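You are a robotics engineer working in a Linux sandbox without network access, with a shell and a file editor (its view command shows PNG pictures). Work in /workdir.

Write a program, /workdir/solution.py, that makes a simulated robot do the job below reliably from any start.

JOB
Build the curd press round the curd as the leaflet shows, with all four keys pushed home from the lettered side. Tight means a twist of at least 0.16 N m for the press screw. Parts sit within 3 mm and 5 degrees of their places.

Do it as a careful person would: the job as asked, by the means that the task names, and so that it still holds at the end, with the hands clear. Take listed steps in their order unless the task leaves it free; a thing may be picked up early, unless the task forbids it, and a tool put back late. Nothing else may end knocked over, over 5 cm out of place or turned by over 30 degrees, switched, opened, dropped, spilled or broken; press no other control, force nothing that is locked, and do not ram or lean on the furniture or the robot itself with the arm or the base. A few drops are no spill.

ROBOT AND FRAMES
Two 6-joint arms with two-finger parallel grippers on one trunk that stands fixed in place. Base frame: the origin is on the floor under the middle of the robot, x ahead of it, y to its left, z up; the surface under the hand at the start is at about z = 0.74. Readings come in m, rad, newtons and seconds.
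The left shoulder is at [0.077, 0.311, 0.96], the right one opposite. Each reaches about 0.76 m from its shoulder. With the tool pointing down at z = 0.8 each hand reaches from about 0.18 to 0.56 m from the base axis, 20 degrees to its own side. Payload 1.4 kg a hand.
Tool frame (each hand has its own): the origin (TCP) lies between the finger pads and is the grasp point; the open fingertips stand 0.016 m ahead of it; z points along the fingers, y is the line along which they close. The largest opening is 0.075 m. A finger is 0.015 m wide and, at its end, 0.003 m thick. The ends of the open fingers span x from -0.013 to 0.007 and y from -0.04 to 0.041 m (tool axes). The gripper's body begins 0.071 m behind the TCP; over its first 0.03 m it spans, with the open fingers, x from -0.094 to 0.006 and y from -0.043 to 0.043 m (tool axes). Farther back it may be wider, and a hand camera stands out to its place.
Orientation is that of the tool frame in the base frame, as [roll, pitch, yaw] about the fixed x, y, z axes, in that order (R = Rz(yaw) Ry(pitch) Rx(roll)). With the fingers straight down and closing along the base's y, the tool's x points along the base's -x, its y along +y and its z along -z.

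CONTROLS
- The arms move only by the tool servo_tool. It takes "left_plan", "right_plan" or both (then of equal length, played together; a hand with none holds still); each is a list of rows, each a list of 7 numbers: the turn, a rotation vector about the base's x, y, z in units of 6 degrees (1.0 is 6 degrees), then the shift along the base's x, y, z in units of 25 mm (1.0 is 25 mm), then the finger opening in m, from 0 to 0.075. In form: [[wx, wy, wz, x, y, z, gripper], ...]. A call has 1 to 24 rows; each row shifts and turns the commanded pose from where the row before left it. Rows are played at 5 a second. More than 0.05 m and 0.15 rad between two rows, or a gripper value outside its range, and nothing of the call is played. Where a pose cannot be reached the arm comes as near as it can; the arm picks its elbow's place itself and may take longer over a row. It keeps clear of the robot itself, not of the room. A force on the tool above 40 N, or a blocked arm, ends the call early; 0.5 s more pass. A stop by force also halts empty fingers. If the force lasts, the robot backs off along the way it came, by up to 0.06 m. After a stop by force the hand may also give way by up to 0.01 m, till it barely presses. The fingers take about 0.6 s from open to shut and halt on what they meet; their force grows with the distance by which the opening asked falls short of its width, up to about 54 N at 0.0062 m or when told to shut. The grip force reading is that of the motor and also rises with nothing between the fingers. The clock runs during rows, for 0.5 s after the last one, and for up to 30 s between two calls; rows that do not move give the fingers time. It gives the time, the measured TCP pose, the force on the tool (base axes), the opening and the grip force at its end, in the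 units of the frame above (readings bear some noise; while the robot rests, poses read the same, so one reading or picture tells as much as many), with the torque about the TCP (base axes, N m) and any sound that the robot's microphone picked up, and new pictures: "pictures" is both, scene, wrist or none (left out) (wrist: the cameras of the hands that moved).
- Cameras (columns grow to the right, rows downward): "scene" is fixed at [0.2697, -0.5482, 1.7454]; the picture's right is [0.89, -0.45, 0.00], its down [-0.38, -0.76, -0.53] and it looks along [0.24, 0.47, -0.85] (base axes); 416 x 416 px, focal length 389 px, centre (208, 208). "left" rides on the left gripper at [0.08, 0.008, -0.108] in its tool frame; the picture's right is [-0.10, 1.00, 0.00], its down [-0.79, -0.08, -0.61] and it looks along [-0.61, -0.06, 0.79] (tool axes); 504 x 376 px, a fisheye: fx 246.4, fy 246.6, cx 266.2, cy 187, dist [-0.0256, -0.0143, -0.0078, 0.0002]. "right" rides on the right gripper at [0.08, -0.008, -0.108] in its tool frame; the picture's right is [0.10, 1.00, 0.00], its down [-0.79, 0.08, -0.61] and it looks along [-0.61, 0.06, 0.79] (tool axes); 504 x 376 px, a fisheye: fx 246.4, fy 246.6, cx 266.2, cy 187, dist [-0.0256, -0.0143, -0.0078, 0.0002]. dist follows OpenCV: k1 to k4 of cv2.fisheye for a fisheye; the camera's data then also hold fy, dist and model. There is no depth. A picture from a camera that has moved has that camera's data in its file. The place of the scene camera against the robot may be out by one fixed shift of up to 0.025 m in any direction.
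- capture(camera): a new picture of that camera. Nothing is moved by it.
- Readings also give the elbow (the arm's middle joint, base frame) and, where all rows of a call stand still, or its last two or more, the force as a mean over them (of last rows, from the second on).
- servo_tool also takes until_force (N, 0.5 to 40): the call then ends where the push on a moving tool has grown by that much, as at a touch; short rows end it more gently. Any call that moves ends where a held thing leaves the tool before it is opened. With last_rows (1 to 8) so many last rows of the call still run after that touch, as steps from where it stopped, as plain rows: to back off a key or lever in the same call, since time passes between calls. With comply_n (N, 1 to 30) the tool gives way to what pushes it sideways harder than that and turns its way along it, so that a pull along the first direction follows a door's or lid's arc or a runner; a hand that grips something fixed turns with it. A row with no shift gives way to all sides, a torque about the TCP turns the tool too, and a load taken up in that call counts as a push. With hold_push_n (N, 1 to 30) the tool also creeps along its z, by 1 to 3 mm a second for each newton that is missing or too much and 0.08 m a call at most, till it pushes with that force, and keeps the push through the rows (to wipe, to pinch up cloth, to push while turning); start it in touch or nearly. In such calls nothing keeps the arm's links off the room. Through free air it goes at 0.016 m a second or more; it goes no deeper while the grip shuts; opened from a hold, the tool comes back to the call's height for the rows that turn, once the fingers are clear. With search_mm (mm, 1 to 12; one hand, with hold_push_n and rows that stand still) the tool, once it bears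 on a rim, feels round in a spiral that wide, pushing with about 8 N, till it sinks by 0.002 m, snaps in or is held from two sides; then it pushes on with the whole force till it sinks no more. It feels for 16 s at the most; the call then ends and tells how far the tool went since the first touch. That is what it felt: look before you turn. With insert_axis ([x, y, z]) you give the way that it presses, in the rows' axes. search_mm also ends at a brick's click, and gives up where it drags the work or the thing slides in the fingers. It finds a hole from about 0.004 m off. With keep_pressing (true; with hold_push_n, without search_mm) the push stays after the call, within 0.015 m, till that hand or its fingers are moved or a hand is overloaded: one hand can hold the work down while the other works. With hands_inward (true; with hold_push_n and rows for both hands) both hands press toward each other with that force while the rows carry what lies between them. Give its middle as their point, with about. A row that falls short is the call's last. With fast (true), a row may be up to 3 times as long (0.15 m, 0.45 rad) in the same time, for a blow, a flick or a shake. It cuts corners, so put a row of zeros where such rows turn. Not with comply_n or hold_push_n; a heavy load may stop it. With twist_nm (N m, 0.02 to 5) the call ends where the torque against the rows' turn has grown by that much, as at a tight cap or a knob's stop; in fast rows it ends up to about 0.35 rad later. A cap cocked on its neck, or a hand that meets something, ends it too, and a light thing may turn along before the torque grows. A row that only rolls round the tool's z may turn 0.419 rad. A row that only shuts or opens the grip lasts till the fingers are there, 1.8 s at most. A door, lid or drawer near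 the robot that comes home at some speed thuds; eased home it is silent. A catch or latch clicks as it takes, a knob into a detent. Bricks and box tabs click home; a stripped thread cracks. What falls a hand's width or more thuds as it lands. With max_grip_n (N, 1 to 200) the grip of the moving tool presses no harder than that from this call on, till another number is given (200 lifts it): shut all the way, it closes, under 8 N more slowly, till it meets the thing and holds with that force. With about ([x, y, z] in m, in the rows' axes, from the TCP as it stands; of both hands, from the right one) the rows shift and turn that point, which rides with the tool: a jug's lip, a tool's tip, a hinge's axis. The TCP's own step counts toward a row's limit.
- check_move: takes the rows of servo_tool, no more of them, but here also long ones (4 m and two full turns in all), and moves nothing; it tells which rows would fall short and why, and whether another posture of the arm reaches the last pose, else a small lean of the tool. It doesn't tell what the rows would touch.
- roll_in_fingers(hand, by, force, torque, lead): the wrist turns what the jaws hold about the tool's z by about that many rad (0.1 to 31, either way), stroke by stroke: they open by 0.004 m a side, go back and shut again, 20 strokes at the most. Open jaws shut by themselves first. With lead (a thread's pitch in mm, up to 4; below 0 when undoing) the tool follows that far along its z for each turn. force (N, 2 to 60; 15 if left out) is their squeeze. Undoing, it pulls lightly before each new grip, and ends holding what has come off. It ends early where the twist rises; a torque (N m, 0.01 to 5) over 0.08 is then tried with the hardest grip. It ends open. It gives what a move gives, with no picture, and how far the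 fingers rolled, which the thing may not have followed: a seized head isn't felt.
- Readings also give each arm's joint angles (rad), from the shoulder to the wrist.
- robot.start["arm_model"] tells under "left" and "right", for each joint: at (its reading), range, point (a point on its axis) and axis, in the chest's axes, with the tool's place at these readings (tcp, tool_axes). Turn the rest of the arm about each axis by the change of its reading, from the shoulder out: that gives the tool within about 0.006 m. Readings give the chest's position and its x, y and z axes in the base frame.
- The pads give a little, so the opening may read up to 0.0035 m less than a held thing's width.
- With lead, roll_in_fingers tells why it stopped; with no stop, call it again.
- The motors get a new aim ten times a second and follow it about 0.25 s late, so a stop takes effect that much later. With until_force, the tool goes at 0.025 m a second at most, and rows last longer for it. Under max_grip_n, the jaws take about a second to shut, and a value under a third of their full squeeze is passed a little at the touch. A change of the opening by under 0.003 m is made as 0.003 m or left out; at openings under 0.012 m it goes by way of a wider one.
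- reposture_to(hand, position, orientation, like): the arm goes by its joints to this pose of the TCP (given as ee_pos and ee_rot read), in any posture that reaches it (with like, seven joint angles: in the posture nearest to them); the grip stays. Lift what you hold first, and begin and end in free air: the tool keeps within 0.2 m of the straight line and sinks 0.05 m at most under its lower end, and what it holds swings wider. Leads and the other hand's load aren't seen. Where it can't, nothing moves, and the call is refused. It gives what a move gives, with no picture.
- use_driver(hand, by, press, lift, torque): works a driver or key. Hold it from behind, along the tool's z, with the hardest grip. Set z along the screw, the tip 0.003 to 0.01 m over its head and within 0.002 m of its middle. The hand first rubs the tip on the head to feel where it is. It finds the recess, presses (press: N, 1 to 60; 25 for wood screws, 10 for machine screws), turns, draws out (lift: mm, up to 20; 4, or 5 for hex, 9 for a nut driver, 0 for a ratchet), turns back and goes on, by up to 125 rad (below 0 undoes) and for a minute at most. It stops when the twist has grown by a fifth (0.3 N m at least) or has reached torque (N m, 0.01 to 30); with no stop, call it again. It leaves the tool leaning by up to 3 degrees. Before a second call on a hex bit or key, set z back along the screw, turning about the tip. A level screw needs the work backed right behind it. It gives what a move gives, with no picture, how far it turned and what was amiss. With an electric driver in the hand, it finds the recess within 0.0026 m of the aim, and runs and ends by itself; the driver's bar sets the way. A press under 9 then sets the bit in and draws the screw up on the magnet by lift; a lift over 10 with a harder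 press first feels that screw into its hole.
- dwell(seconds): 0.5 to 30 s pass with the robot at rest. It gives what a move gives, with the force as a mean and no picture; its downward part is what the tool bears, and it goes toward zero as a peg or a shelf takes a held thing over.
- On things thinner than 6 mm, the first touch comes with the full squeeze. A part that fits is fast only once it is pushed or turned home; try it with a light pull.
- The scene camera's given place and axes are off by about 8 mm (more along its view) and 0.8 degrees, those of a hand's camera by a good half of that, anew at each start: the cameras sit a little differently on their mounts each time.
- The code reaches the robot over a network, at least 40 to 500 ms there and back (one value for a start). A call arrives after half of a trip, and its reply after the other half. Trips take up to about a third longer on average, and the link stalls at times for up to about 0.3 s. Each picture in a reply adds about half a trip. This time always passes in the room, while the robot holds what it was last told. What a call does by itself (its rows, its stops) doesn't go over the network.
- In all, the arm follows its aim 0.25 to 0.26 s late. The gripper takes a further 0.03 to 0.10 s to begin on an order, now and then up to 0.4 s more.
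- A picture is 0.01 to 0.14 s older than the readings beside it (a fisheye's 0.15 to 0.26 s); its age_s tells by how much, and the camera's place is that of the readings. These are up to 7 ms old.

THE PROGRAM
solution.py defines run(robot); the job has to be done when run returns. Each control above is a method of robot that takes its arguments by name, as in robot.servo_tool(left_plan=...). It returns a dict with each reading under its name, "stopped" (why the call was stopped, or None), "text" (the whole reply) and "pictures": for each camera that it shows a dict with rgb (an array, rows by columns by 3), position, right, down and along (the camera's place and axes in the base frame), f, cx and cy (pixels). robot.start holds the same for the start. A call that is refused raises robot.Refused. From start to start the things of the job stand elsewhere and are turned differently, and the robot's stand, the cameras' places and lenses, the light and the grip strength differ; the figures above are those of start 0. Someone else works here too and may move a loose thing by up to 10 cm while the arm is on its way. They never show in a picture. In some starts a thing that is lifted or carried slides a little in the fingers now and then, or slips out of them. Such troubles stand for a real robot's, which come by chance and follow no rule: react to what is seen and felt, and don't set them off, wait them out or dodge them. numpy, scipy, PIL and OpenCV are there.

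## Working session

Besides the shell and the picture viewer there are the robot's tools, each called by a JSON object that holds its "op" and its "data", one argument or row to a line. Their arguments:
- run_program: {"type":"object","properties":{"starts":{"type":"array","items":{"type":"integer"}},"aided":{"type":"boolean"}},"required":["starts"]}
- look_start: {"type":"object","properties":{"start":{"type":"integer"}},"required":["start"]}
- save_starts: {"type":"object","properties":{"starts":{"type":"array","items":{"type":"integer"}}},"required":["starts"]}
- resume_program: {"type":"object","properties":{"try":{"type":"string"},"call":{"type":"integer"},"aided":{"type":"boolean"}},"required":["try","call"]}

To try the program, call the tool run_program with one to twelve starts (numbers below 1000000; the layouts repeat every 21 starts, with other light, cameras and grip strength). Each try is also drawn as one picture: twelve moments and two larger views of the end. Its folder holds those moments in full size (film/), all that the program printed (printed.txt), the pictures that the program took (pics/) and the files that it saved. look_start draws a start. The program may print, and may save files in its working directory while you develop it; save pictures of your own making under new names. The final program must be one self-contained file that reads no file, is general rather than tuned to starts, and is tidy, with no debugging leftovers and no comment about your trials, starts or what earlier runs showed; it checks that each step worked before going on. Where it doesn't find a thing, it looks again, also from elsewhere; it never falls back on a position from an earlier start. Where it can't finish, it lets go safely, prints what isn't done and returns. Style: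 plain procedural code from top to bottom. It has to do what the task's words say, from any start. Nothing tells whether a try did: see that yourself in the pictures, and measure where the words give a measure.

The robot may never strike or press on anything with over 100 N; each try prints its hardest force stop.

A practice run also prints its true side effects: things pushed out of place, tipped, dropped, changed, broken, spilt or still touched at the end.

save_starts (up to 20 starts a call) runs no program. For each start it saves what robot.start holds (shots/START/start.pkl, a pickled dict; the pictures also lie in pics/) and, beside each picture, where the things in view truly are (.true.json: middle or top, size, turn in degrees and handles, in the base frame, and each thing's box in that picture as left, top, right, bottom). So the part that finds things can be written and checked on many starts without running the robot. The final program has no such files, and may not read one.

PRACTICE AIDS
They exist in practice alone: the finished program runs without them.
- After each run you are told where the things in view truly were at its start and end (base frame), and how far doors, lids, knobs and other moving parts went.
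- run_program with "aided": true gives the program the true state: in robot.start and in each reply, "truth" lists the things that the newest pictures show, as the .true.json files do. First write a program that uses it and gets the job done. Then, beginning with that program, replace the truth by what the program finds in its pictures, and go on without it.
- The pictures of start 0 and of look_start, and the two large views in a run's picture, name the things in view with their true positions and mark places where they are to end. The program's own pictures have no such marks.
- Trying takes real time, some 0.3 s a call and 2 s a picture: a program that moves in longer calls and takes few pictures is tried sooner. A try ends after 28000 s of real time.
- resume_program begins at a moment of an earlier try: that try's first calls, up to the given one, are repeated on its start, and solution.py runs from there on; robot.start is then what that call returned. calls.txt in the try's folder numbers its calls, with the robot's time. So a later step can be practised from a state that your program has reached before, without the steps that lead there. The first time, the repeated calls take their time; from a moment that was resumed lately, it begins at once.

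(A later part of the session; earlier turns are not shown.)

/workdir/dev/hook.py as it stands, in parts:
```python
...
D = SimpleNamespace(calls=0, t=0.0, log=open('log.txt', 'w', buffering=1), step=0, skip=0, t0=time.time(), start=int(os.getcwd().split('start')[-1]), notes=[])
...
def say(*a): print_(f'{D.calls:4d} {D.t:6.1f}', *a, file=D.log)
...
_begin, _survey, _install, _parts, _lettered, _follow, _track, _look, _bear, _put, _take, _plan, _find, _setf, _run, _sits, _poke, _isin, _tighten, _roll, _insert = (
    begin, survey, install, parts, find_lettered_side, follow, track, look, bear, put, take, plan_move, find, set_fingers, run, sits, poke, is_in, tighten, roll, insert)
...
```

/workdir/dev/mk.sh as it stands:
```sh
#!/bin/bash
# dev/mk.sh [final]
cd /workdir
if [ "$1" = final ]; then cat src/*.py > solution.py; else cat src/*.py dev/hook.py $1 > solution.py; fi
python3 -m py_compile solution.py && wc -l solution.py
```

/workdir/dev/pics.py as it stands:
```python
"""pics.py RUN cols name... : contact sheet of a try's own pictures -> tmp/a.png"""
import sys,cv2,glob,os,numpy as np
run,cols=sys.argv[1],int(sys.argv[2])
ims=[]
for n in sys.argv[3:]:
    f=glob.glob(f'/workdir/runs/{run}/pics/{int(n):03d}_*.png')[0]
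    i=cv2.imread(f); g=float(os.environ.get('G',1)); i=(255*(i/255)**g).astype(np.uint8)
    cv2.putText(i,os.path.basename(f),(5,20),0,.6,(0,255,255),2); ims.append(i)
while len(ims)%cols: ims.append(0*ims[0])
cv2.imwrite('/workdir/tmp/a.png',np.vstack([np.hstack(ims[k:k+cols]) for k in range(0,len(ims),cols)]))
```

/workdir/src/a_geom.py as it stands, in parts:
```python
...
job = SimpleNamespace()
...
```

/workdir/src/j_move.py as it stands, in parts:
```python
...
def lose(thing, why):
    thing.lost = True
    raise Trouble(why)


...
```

View /workdir/tmp/a.png

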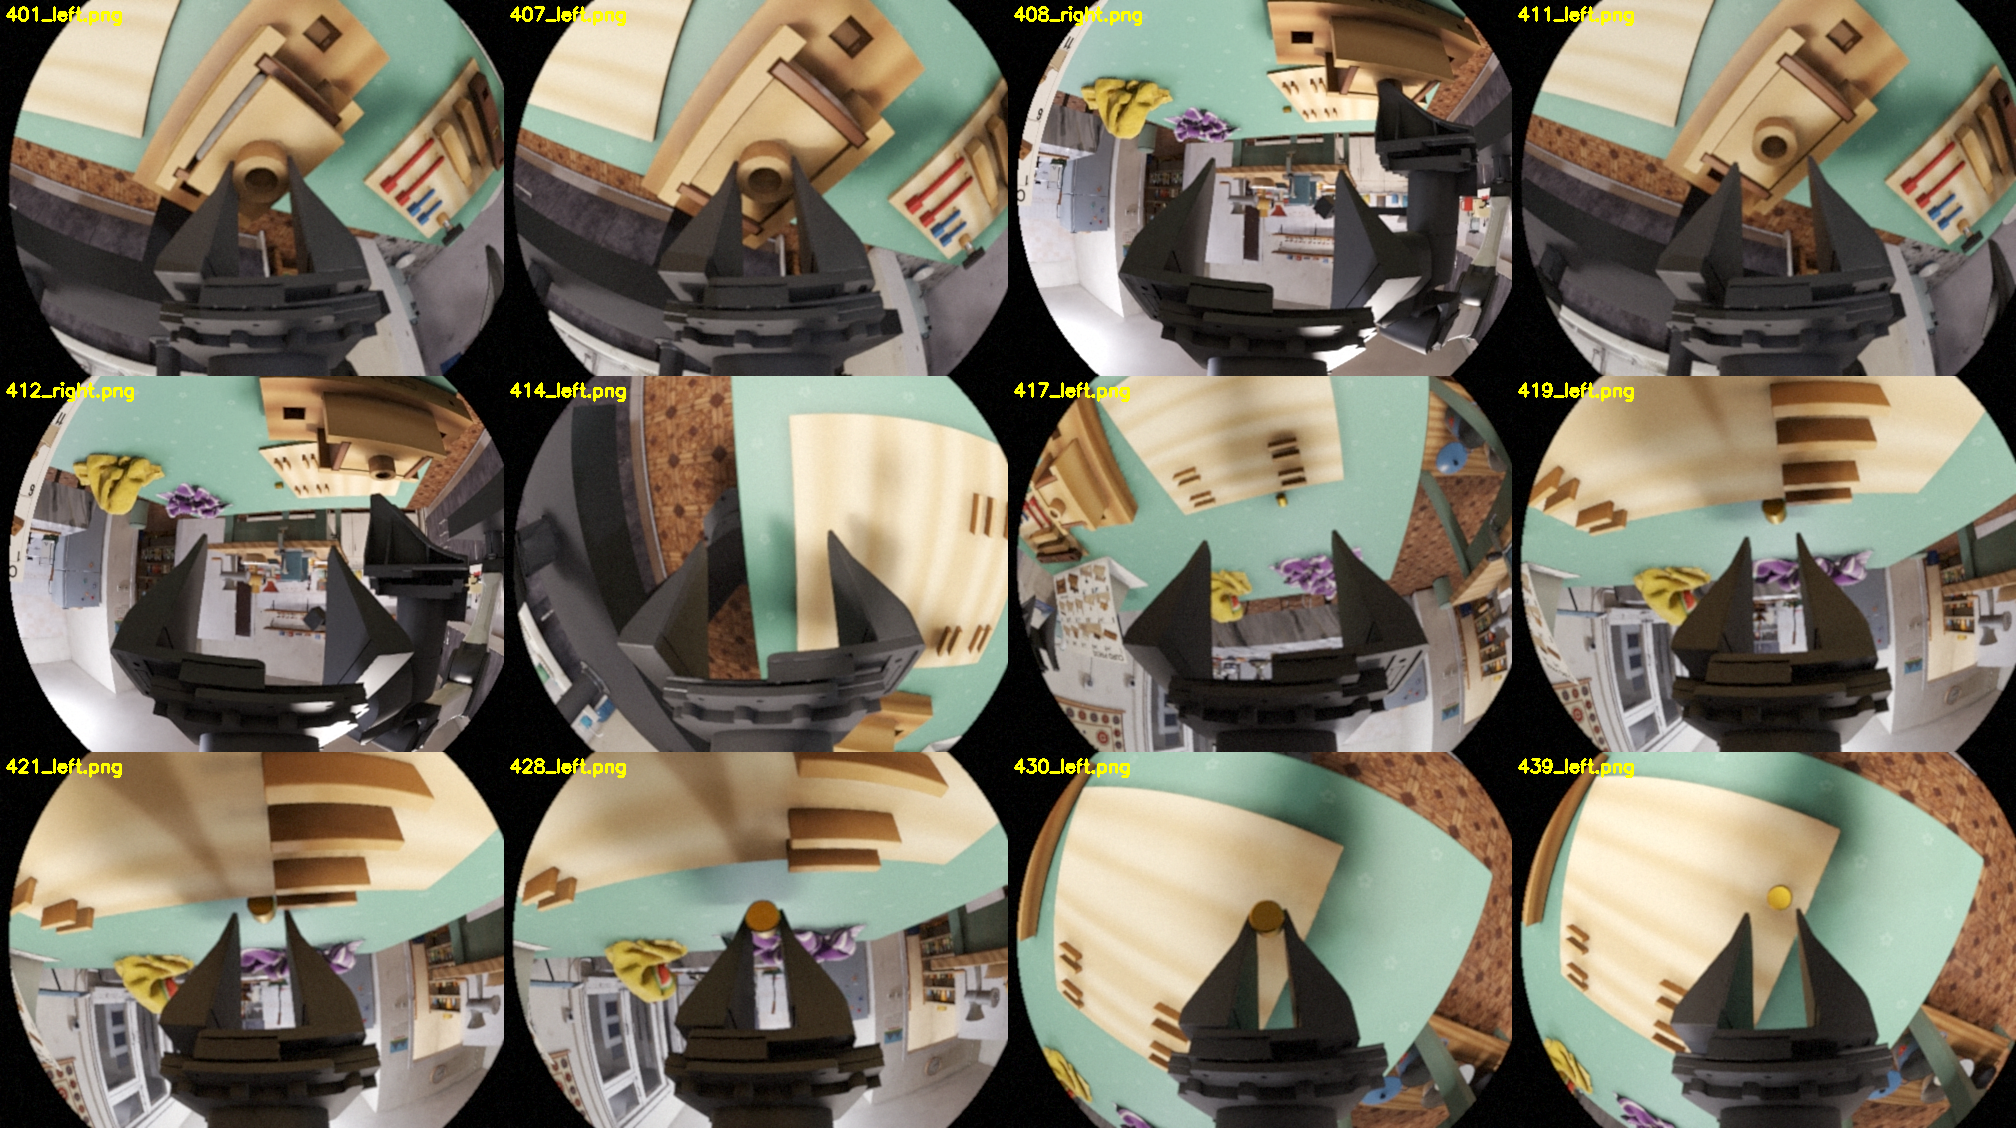

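```bash
cd /workdir && G=.8 python3 dev/pics.py 033_start95 4 326 330 331 333 335 341 344 346 348 354 378 382
```

```text
(no output)
```

View /workdir/tmp/a.png

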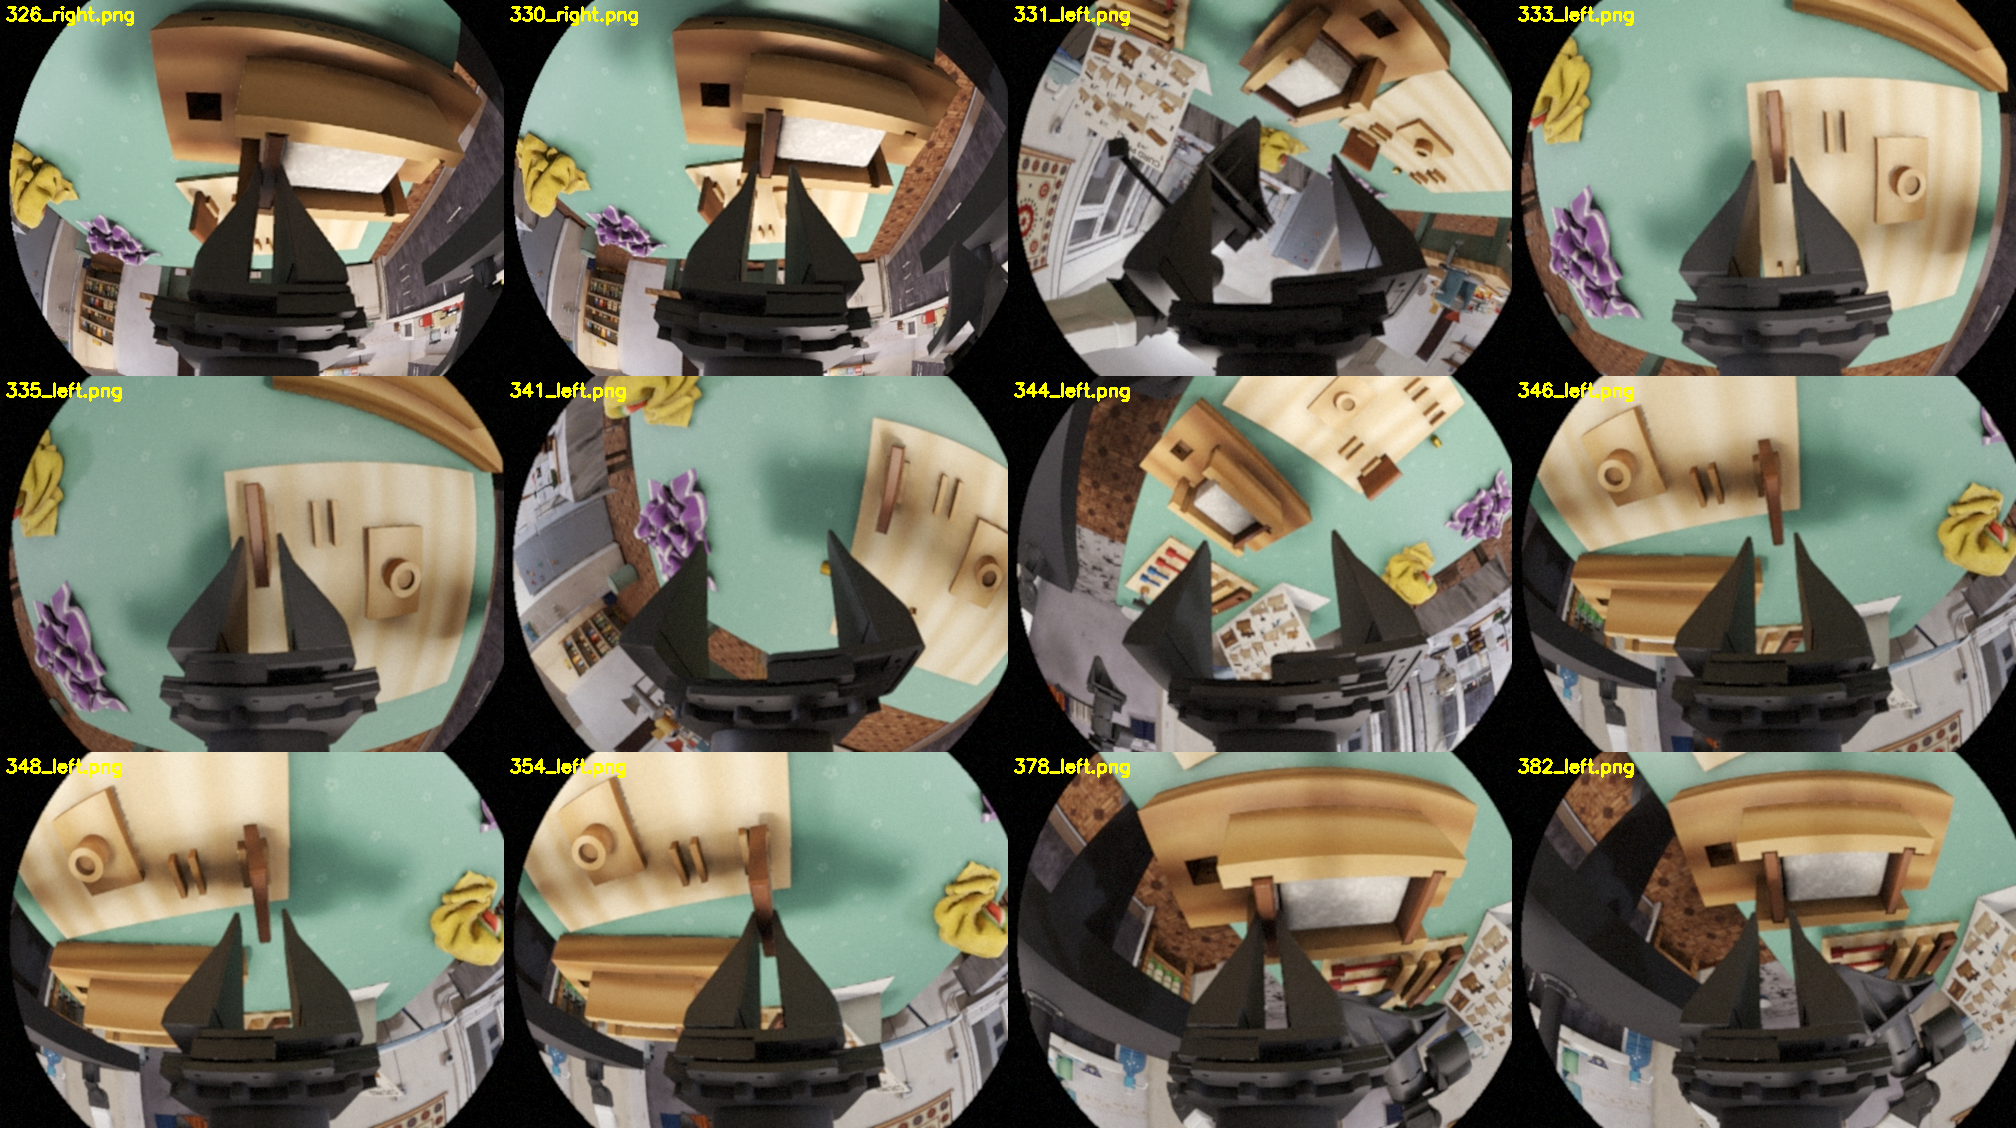

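```bash
cd /workdir && sed -n 85,125p src/l_screw.py && cat >> dev/hook.py <<'EOF'

D.lost = set()
def _maybe_lose():
    if D.step in D.cfg.get('lose', []) and D.step not in D.lost:
        D.lost.add(D.step); say('FORCED LOSS'); lose(job.base, 'forced loss of the base')
def insert(arm, seat):
    if seat.on is not None: _maybe_lose()
    _insert(arm, seat)
_tighten2 = tighten
def tighten(screw, spare):
    D.step = 18; _maybe_lose(); return _tighten2(screw, spare)
EOF
echo '{"tries":12,"lose":[3,5,7,8,10,12,14,15,17,18]}' > dev/cfg.json && dev/mk.sh
```

```text
        loosen(screw, spread([0.3, 0.3, 8], [0.2, 0.2, 0.5]))
    finally:
        set_fingers(arm, WIDE)
    return firm == 2


def tighten(screw, spare):
    """Turn the screw down, half a turn at a time, till it is tight or only spare over the pad; the other hand's camera watches."""
    if job.tight:
        return True
    if job.base.lost:
        seek(job.base)
    arm, R = plan_strokes(screw)
    T = fork_pose(screw, R @ rz(handle_roll(screw, R)))
    make_way(arm, reachable(arm, T)[None])
    travel(arm, shifted(T, HOVER * Z), 40 * MM)
    screens = [part for q in posture(arm, fork_pose(screw, R @ rz(np.arange(0, 3.6, 0.5)))) for part in arm_solids(arm, q, WIDE)]
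    watch(other_arm(arm), carry(pose_of(screw), SCREW.points[::20]), lambda ways: 2 * np.abs(ways[:, 2] - 0.3), screens)
    inspect(arm, screw, screw.seat)
    find_handle(screw)
    if abs(handle_roll(screw, R) - roll_of(arm, R)) > 15 * DEG or land(arm, fork_pose(screw, R @ rz(handle_roll(screw, R)))) > 8 * MM:
        glide(arm, shifted(T, HOVER * Z))
        raise Trouble("the screw's handle lies otherwise than was thought")
    for _ in range(STROKES):
        job.tight = stroke(arm, screw, R) and over_pad(screw) < 3 * MM
        if job.tight or over_pad(screw) < max(spare, -8 * MM):
            break
        follow(arm, roll_path(arm, screw, R, 0))
        inspect(arm, screw, screw.seat)
        find_handle(screw)
        if abs(handle_roll(screw, R)) > 8 * DEG:
            follow(arm, roll_path(arm, screw, R, handle_roll(screw, R)))
    glide(arm, shifted(pose_of(arm), HOVER * Z))
    return job.tight or over_pad(screw) < spare
2929 solution.py
```

{"op": "run_program", "data": {
  "starts": [94,92],
  "aided": true
}}

```text
start 94: the program ran to its end; ended at 1761 s after 849 calls; force stops 0; side effects: none; picture: runs/035_start94/film.png
truly, at the start (base frame, m): press base middle [0.501, -0.039, 0.762], turned -15.0 degrees; drain plate middle [0.437, 0.379, 0.755], turned -74.0 degrees; curd block middle [0.328, 0.368, 0.767], turned -95.0 degrees; grooved board middle [0.59, 0.35, 0.787], turned -90.0 degrees; end board middle [0.59, 0.195, 0.781], turned -90.0 degrees; press upright middle [0.534, -0.295, 0.763], turned 96.0 degrees; grooved board middle [0.535, 0.35, 0.787], turned -90.0 degrees; end board middle [0.535, 0.195, 0.781], turned -90.0 degrees; press upright middle [0.482, -0.292, 0.763], turned 96.0 degrees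; long key middle [0.411, -0.21, 0.758], turned -93.0 degrees; long key middle [0.409, -0.26, 0.758], turned -93.0 degrees; short key middle [0.383, -0.308, 0.758], turned -93.0 degrees; short key middle [0.381, -0.358, 0.758], turned -93.0 degrees; press follower middle [0.645, 0.149, 0.761], turned 95.0 degrees; thrust pad middle [0.394, 0.174, 0.759], turned -148.0 degrees; press beam middle [0.589, -0.334, 0.761], turned -93.0 degrees
truly, at the end (base frame, m): press base middle [0.427, 0.001, 0.762], turned -15.0 degrees; grooved board middle [0.436, 0.038, 0.81], turned 166.0 degrees; end board middle [0.378, 0.014, 0.816], turned -104.0 degrees; press upright middle [0.33, 0.026, 0.841], turned -15.0 degrees; grooved board middle [0.418, -0.035, 0.81], turned -15.0 degrees; end board middle [0.475, -0.011, 0.816], turned -104.0 degrees; press upright middle [0.524, -0.024, 0.841], turned -15.0 degrees; long key middle [0.322, -0.005, 0.766], turned -14.0 degrees; long key middle [0.516, -0.055, 0.766], turned -15.0 degrees; short key middle [0.328, 0.016, 0.911], turned -14.0 degrees; short key middle [0.521, -0.035, 0.911], turned -15.0 degrees; press follower middle [0.428, 0.001, 0.848], turned 165.0 degrees; thrust pad middle [0.428, 0.001, 0.866], turned -72.0 degrees; press beam middle [0.427, 0.001, 0.896], turned 165.0 degrees; press screw middle [0.427, 0.001, 0.909], turned 76.0 degrees; frame parts board middle [0.478, -0.328, 0.755], turned -93.0 degrees
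ba32 pl49 cu76 si53 si73 en68 en115 fo94 pa61 up88 up60 lo86 lo79 be84 sh102 sh69 sc104 calls 849 t 1761 real 4845

start 92: the program ran to its end; ended at 1714 s after 920 calls; force stops 0; side effects: none; picture: runs/035_start92/film.png
truly, at the start (base frame, m): press base middle [0.451, -0.022, 0.762], turned -91.0 degrees; drain plate middle [0.416, 0.372, 0.755], turned -87.0 degrees; curd block middle [0.297, 0.419, 0.77], turned -75.0 degrees; grooved board middle [0.539, 0.359, 0.787], turned -87.0 degrees; end board middle [0.547, 0.204, 0.781], turned -87.0 degrees; press upright middle [0.504, -0.299, 0.763], turned 100.0 degrees; grooved board middle [0.484, 0.356, 0.787], turned -87.0 degrees; end board middle [0.492, 0.201, 0.781], turned -87.0 degrees; press upright middle [0.452, -0.3, 0.763], turned 100.0 degrees; long key middle [0.375, -0.223, 0.758], turned -89.0 degrees; long key middle [0.376, -0.273, 0.758], turned -89.0 degrees; short key middle [0.354, -0.324, 0.758], turned -89.0 degrees; short key middle [0.356, -0.374, 0.758], turned -89.0 degrees; press follower middle [0.423, 0.247, 0.765], turned -87.0 degrees; thrust pad middle [0.368, 0.202, 0.759], turned -3.0 degrees; press beam middle [0.562, -0.333, 0.761], turned -89.0 degrees
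truly, at the end (base frame, m): press base middle [0.42, 0.003, 0.762], turned -14.0 degrees; curd block middle [0.421, 0.002, 0.813], turned -14.0 degrees; grooved board middle [0.429, 0.04, 0.81], turned 166.0 degrees; end board middle [0.371, 0.016, 0.816], turned -104.0 degrees; press upright middle [0.323, 0.027, 0.841], turned -14.0 degrees; grooved board middle [0.411, -0.033, 0.81], turned -14.0 degrees; end board middle [0.469, -0.008, 0.816], turned 76.0 degrees; press upright middle [0.517, -0.022, 0.841], turned -14.0 degrees; long key middle [0.315, -0.004, 0.766], turned -14.0 degrees; long key middle [0.509, -0.053, 0.766], turned -14.0 degrees; short key middle [0.514, -0.032, 0.911], turned -14.0 degrees; short key middle [0.321, 0.018, 0.911], turned -14.0 degrees; press follower middle [0.419, 0.005, 0.848], turned -14.0 degrees; thrust pad middle [0.42, 0.004, 0.866], turned 162.0 degrees; press beam middle [0.42, 0.003, 0.896], turned 166.0 degrees; press screw middle [0.42, 0.003, 0.909], turned 71.0 degrees
ba34 pl44 cu74 si60 si71 en107 en97 fo149 pa52 up84 up51 lo81 lo65 be88 sh87 sh60 sc78 sh12 sh20 calls 920 t 1714 real 4814
```

```bash
cd /workdir && grep -h "PRINT\|find base" runs/035_start9[24]/log.txt | cut -c13-90 | sed 's/\[.*//' | grep -v "find base" | sort | uniq -c; grep -h "find base" runs/035_start9[24]/log.txt | awk '{print $5,$6}' | tr '\n' ';'; echo; dev/mk.sh final && rm -rf keep/src_d && cp -r src keep/src_d && cp solution.py keep/final_d.py && grep -c "DEV HOOK\|pickle\|truth" solution.py; pgrep -af python | head
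```

```text
     20 PRINT Trying again: forced loss of the base
      2 PRINT Trying again: the follower is not where it was
True 0.69;True 0.71;False 0.48;True 0.59;False 0.53;True 0.59;False 0.53;True 0.69;True 0.68;True 0.72;True 0.8;True 0.78;True 0.8;True 0.79;True 0.72;True 0.78;True 0.64;True 0.57;True 0.77;True 0.74;True 0.74;True 0.82;True 0.71;True 0.77;False 0.52;True 0.66;
2736 solution.py
0
```

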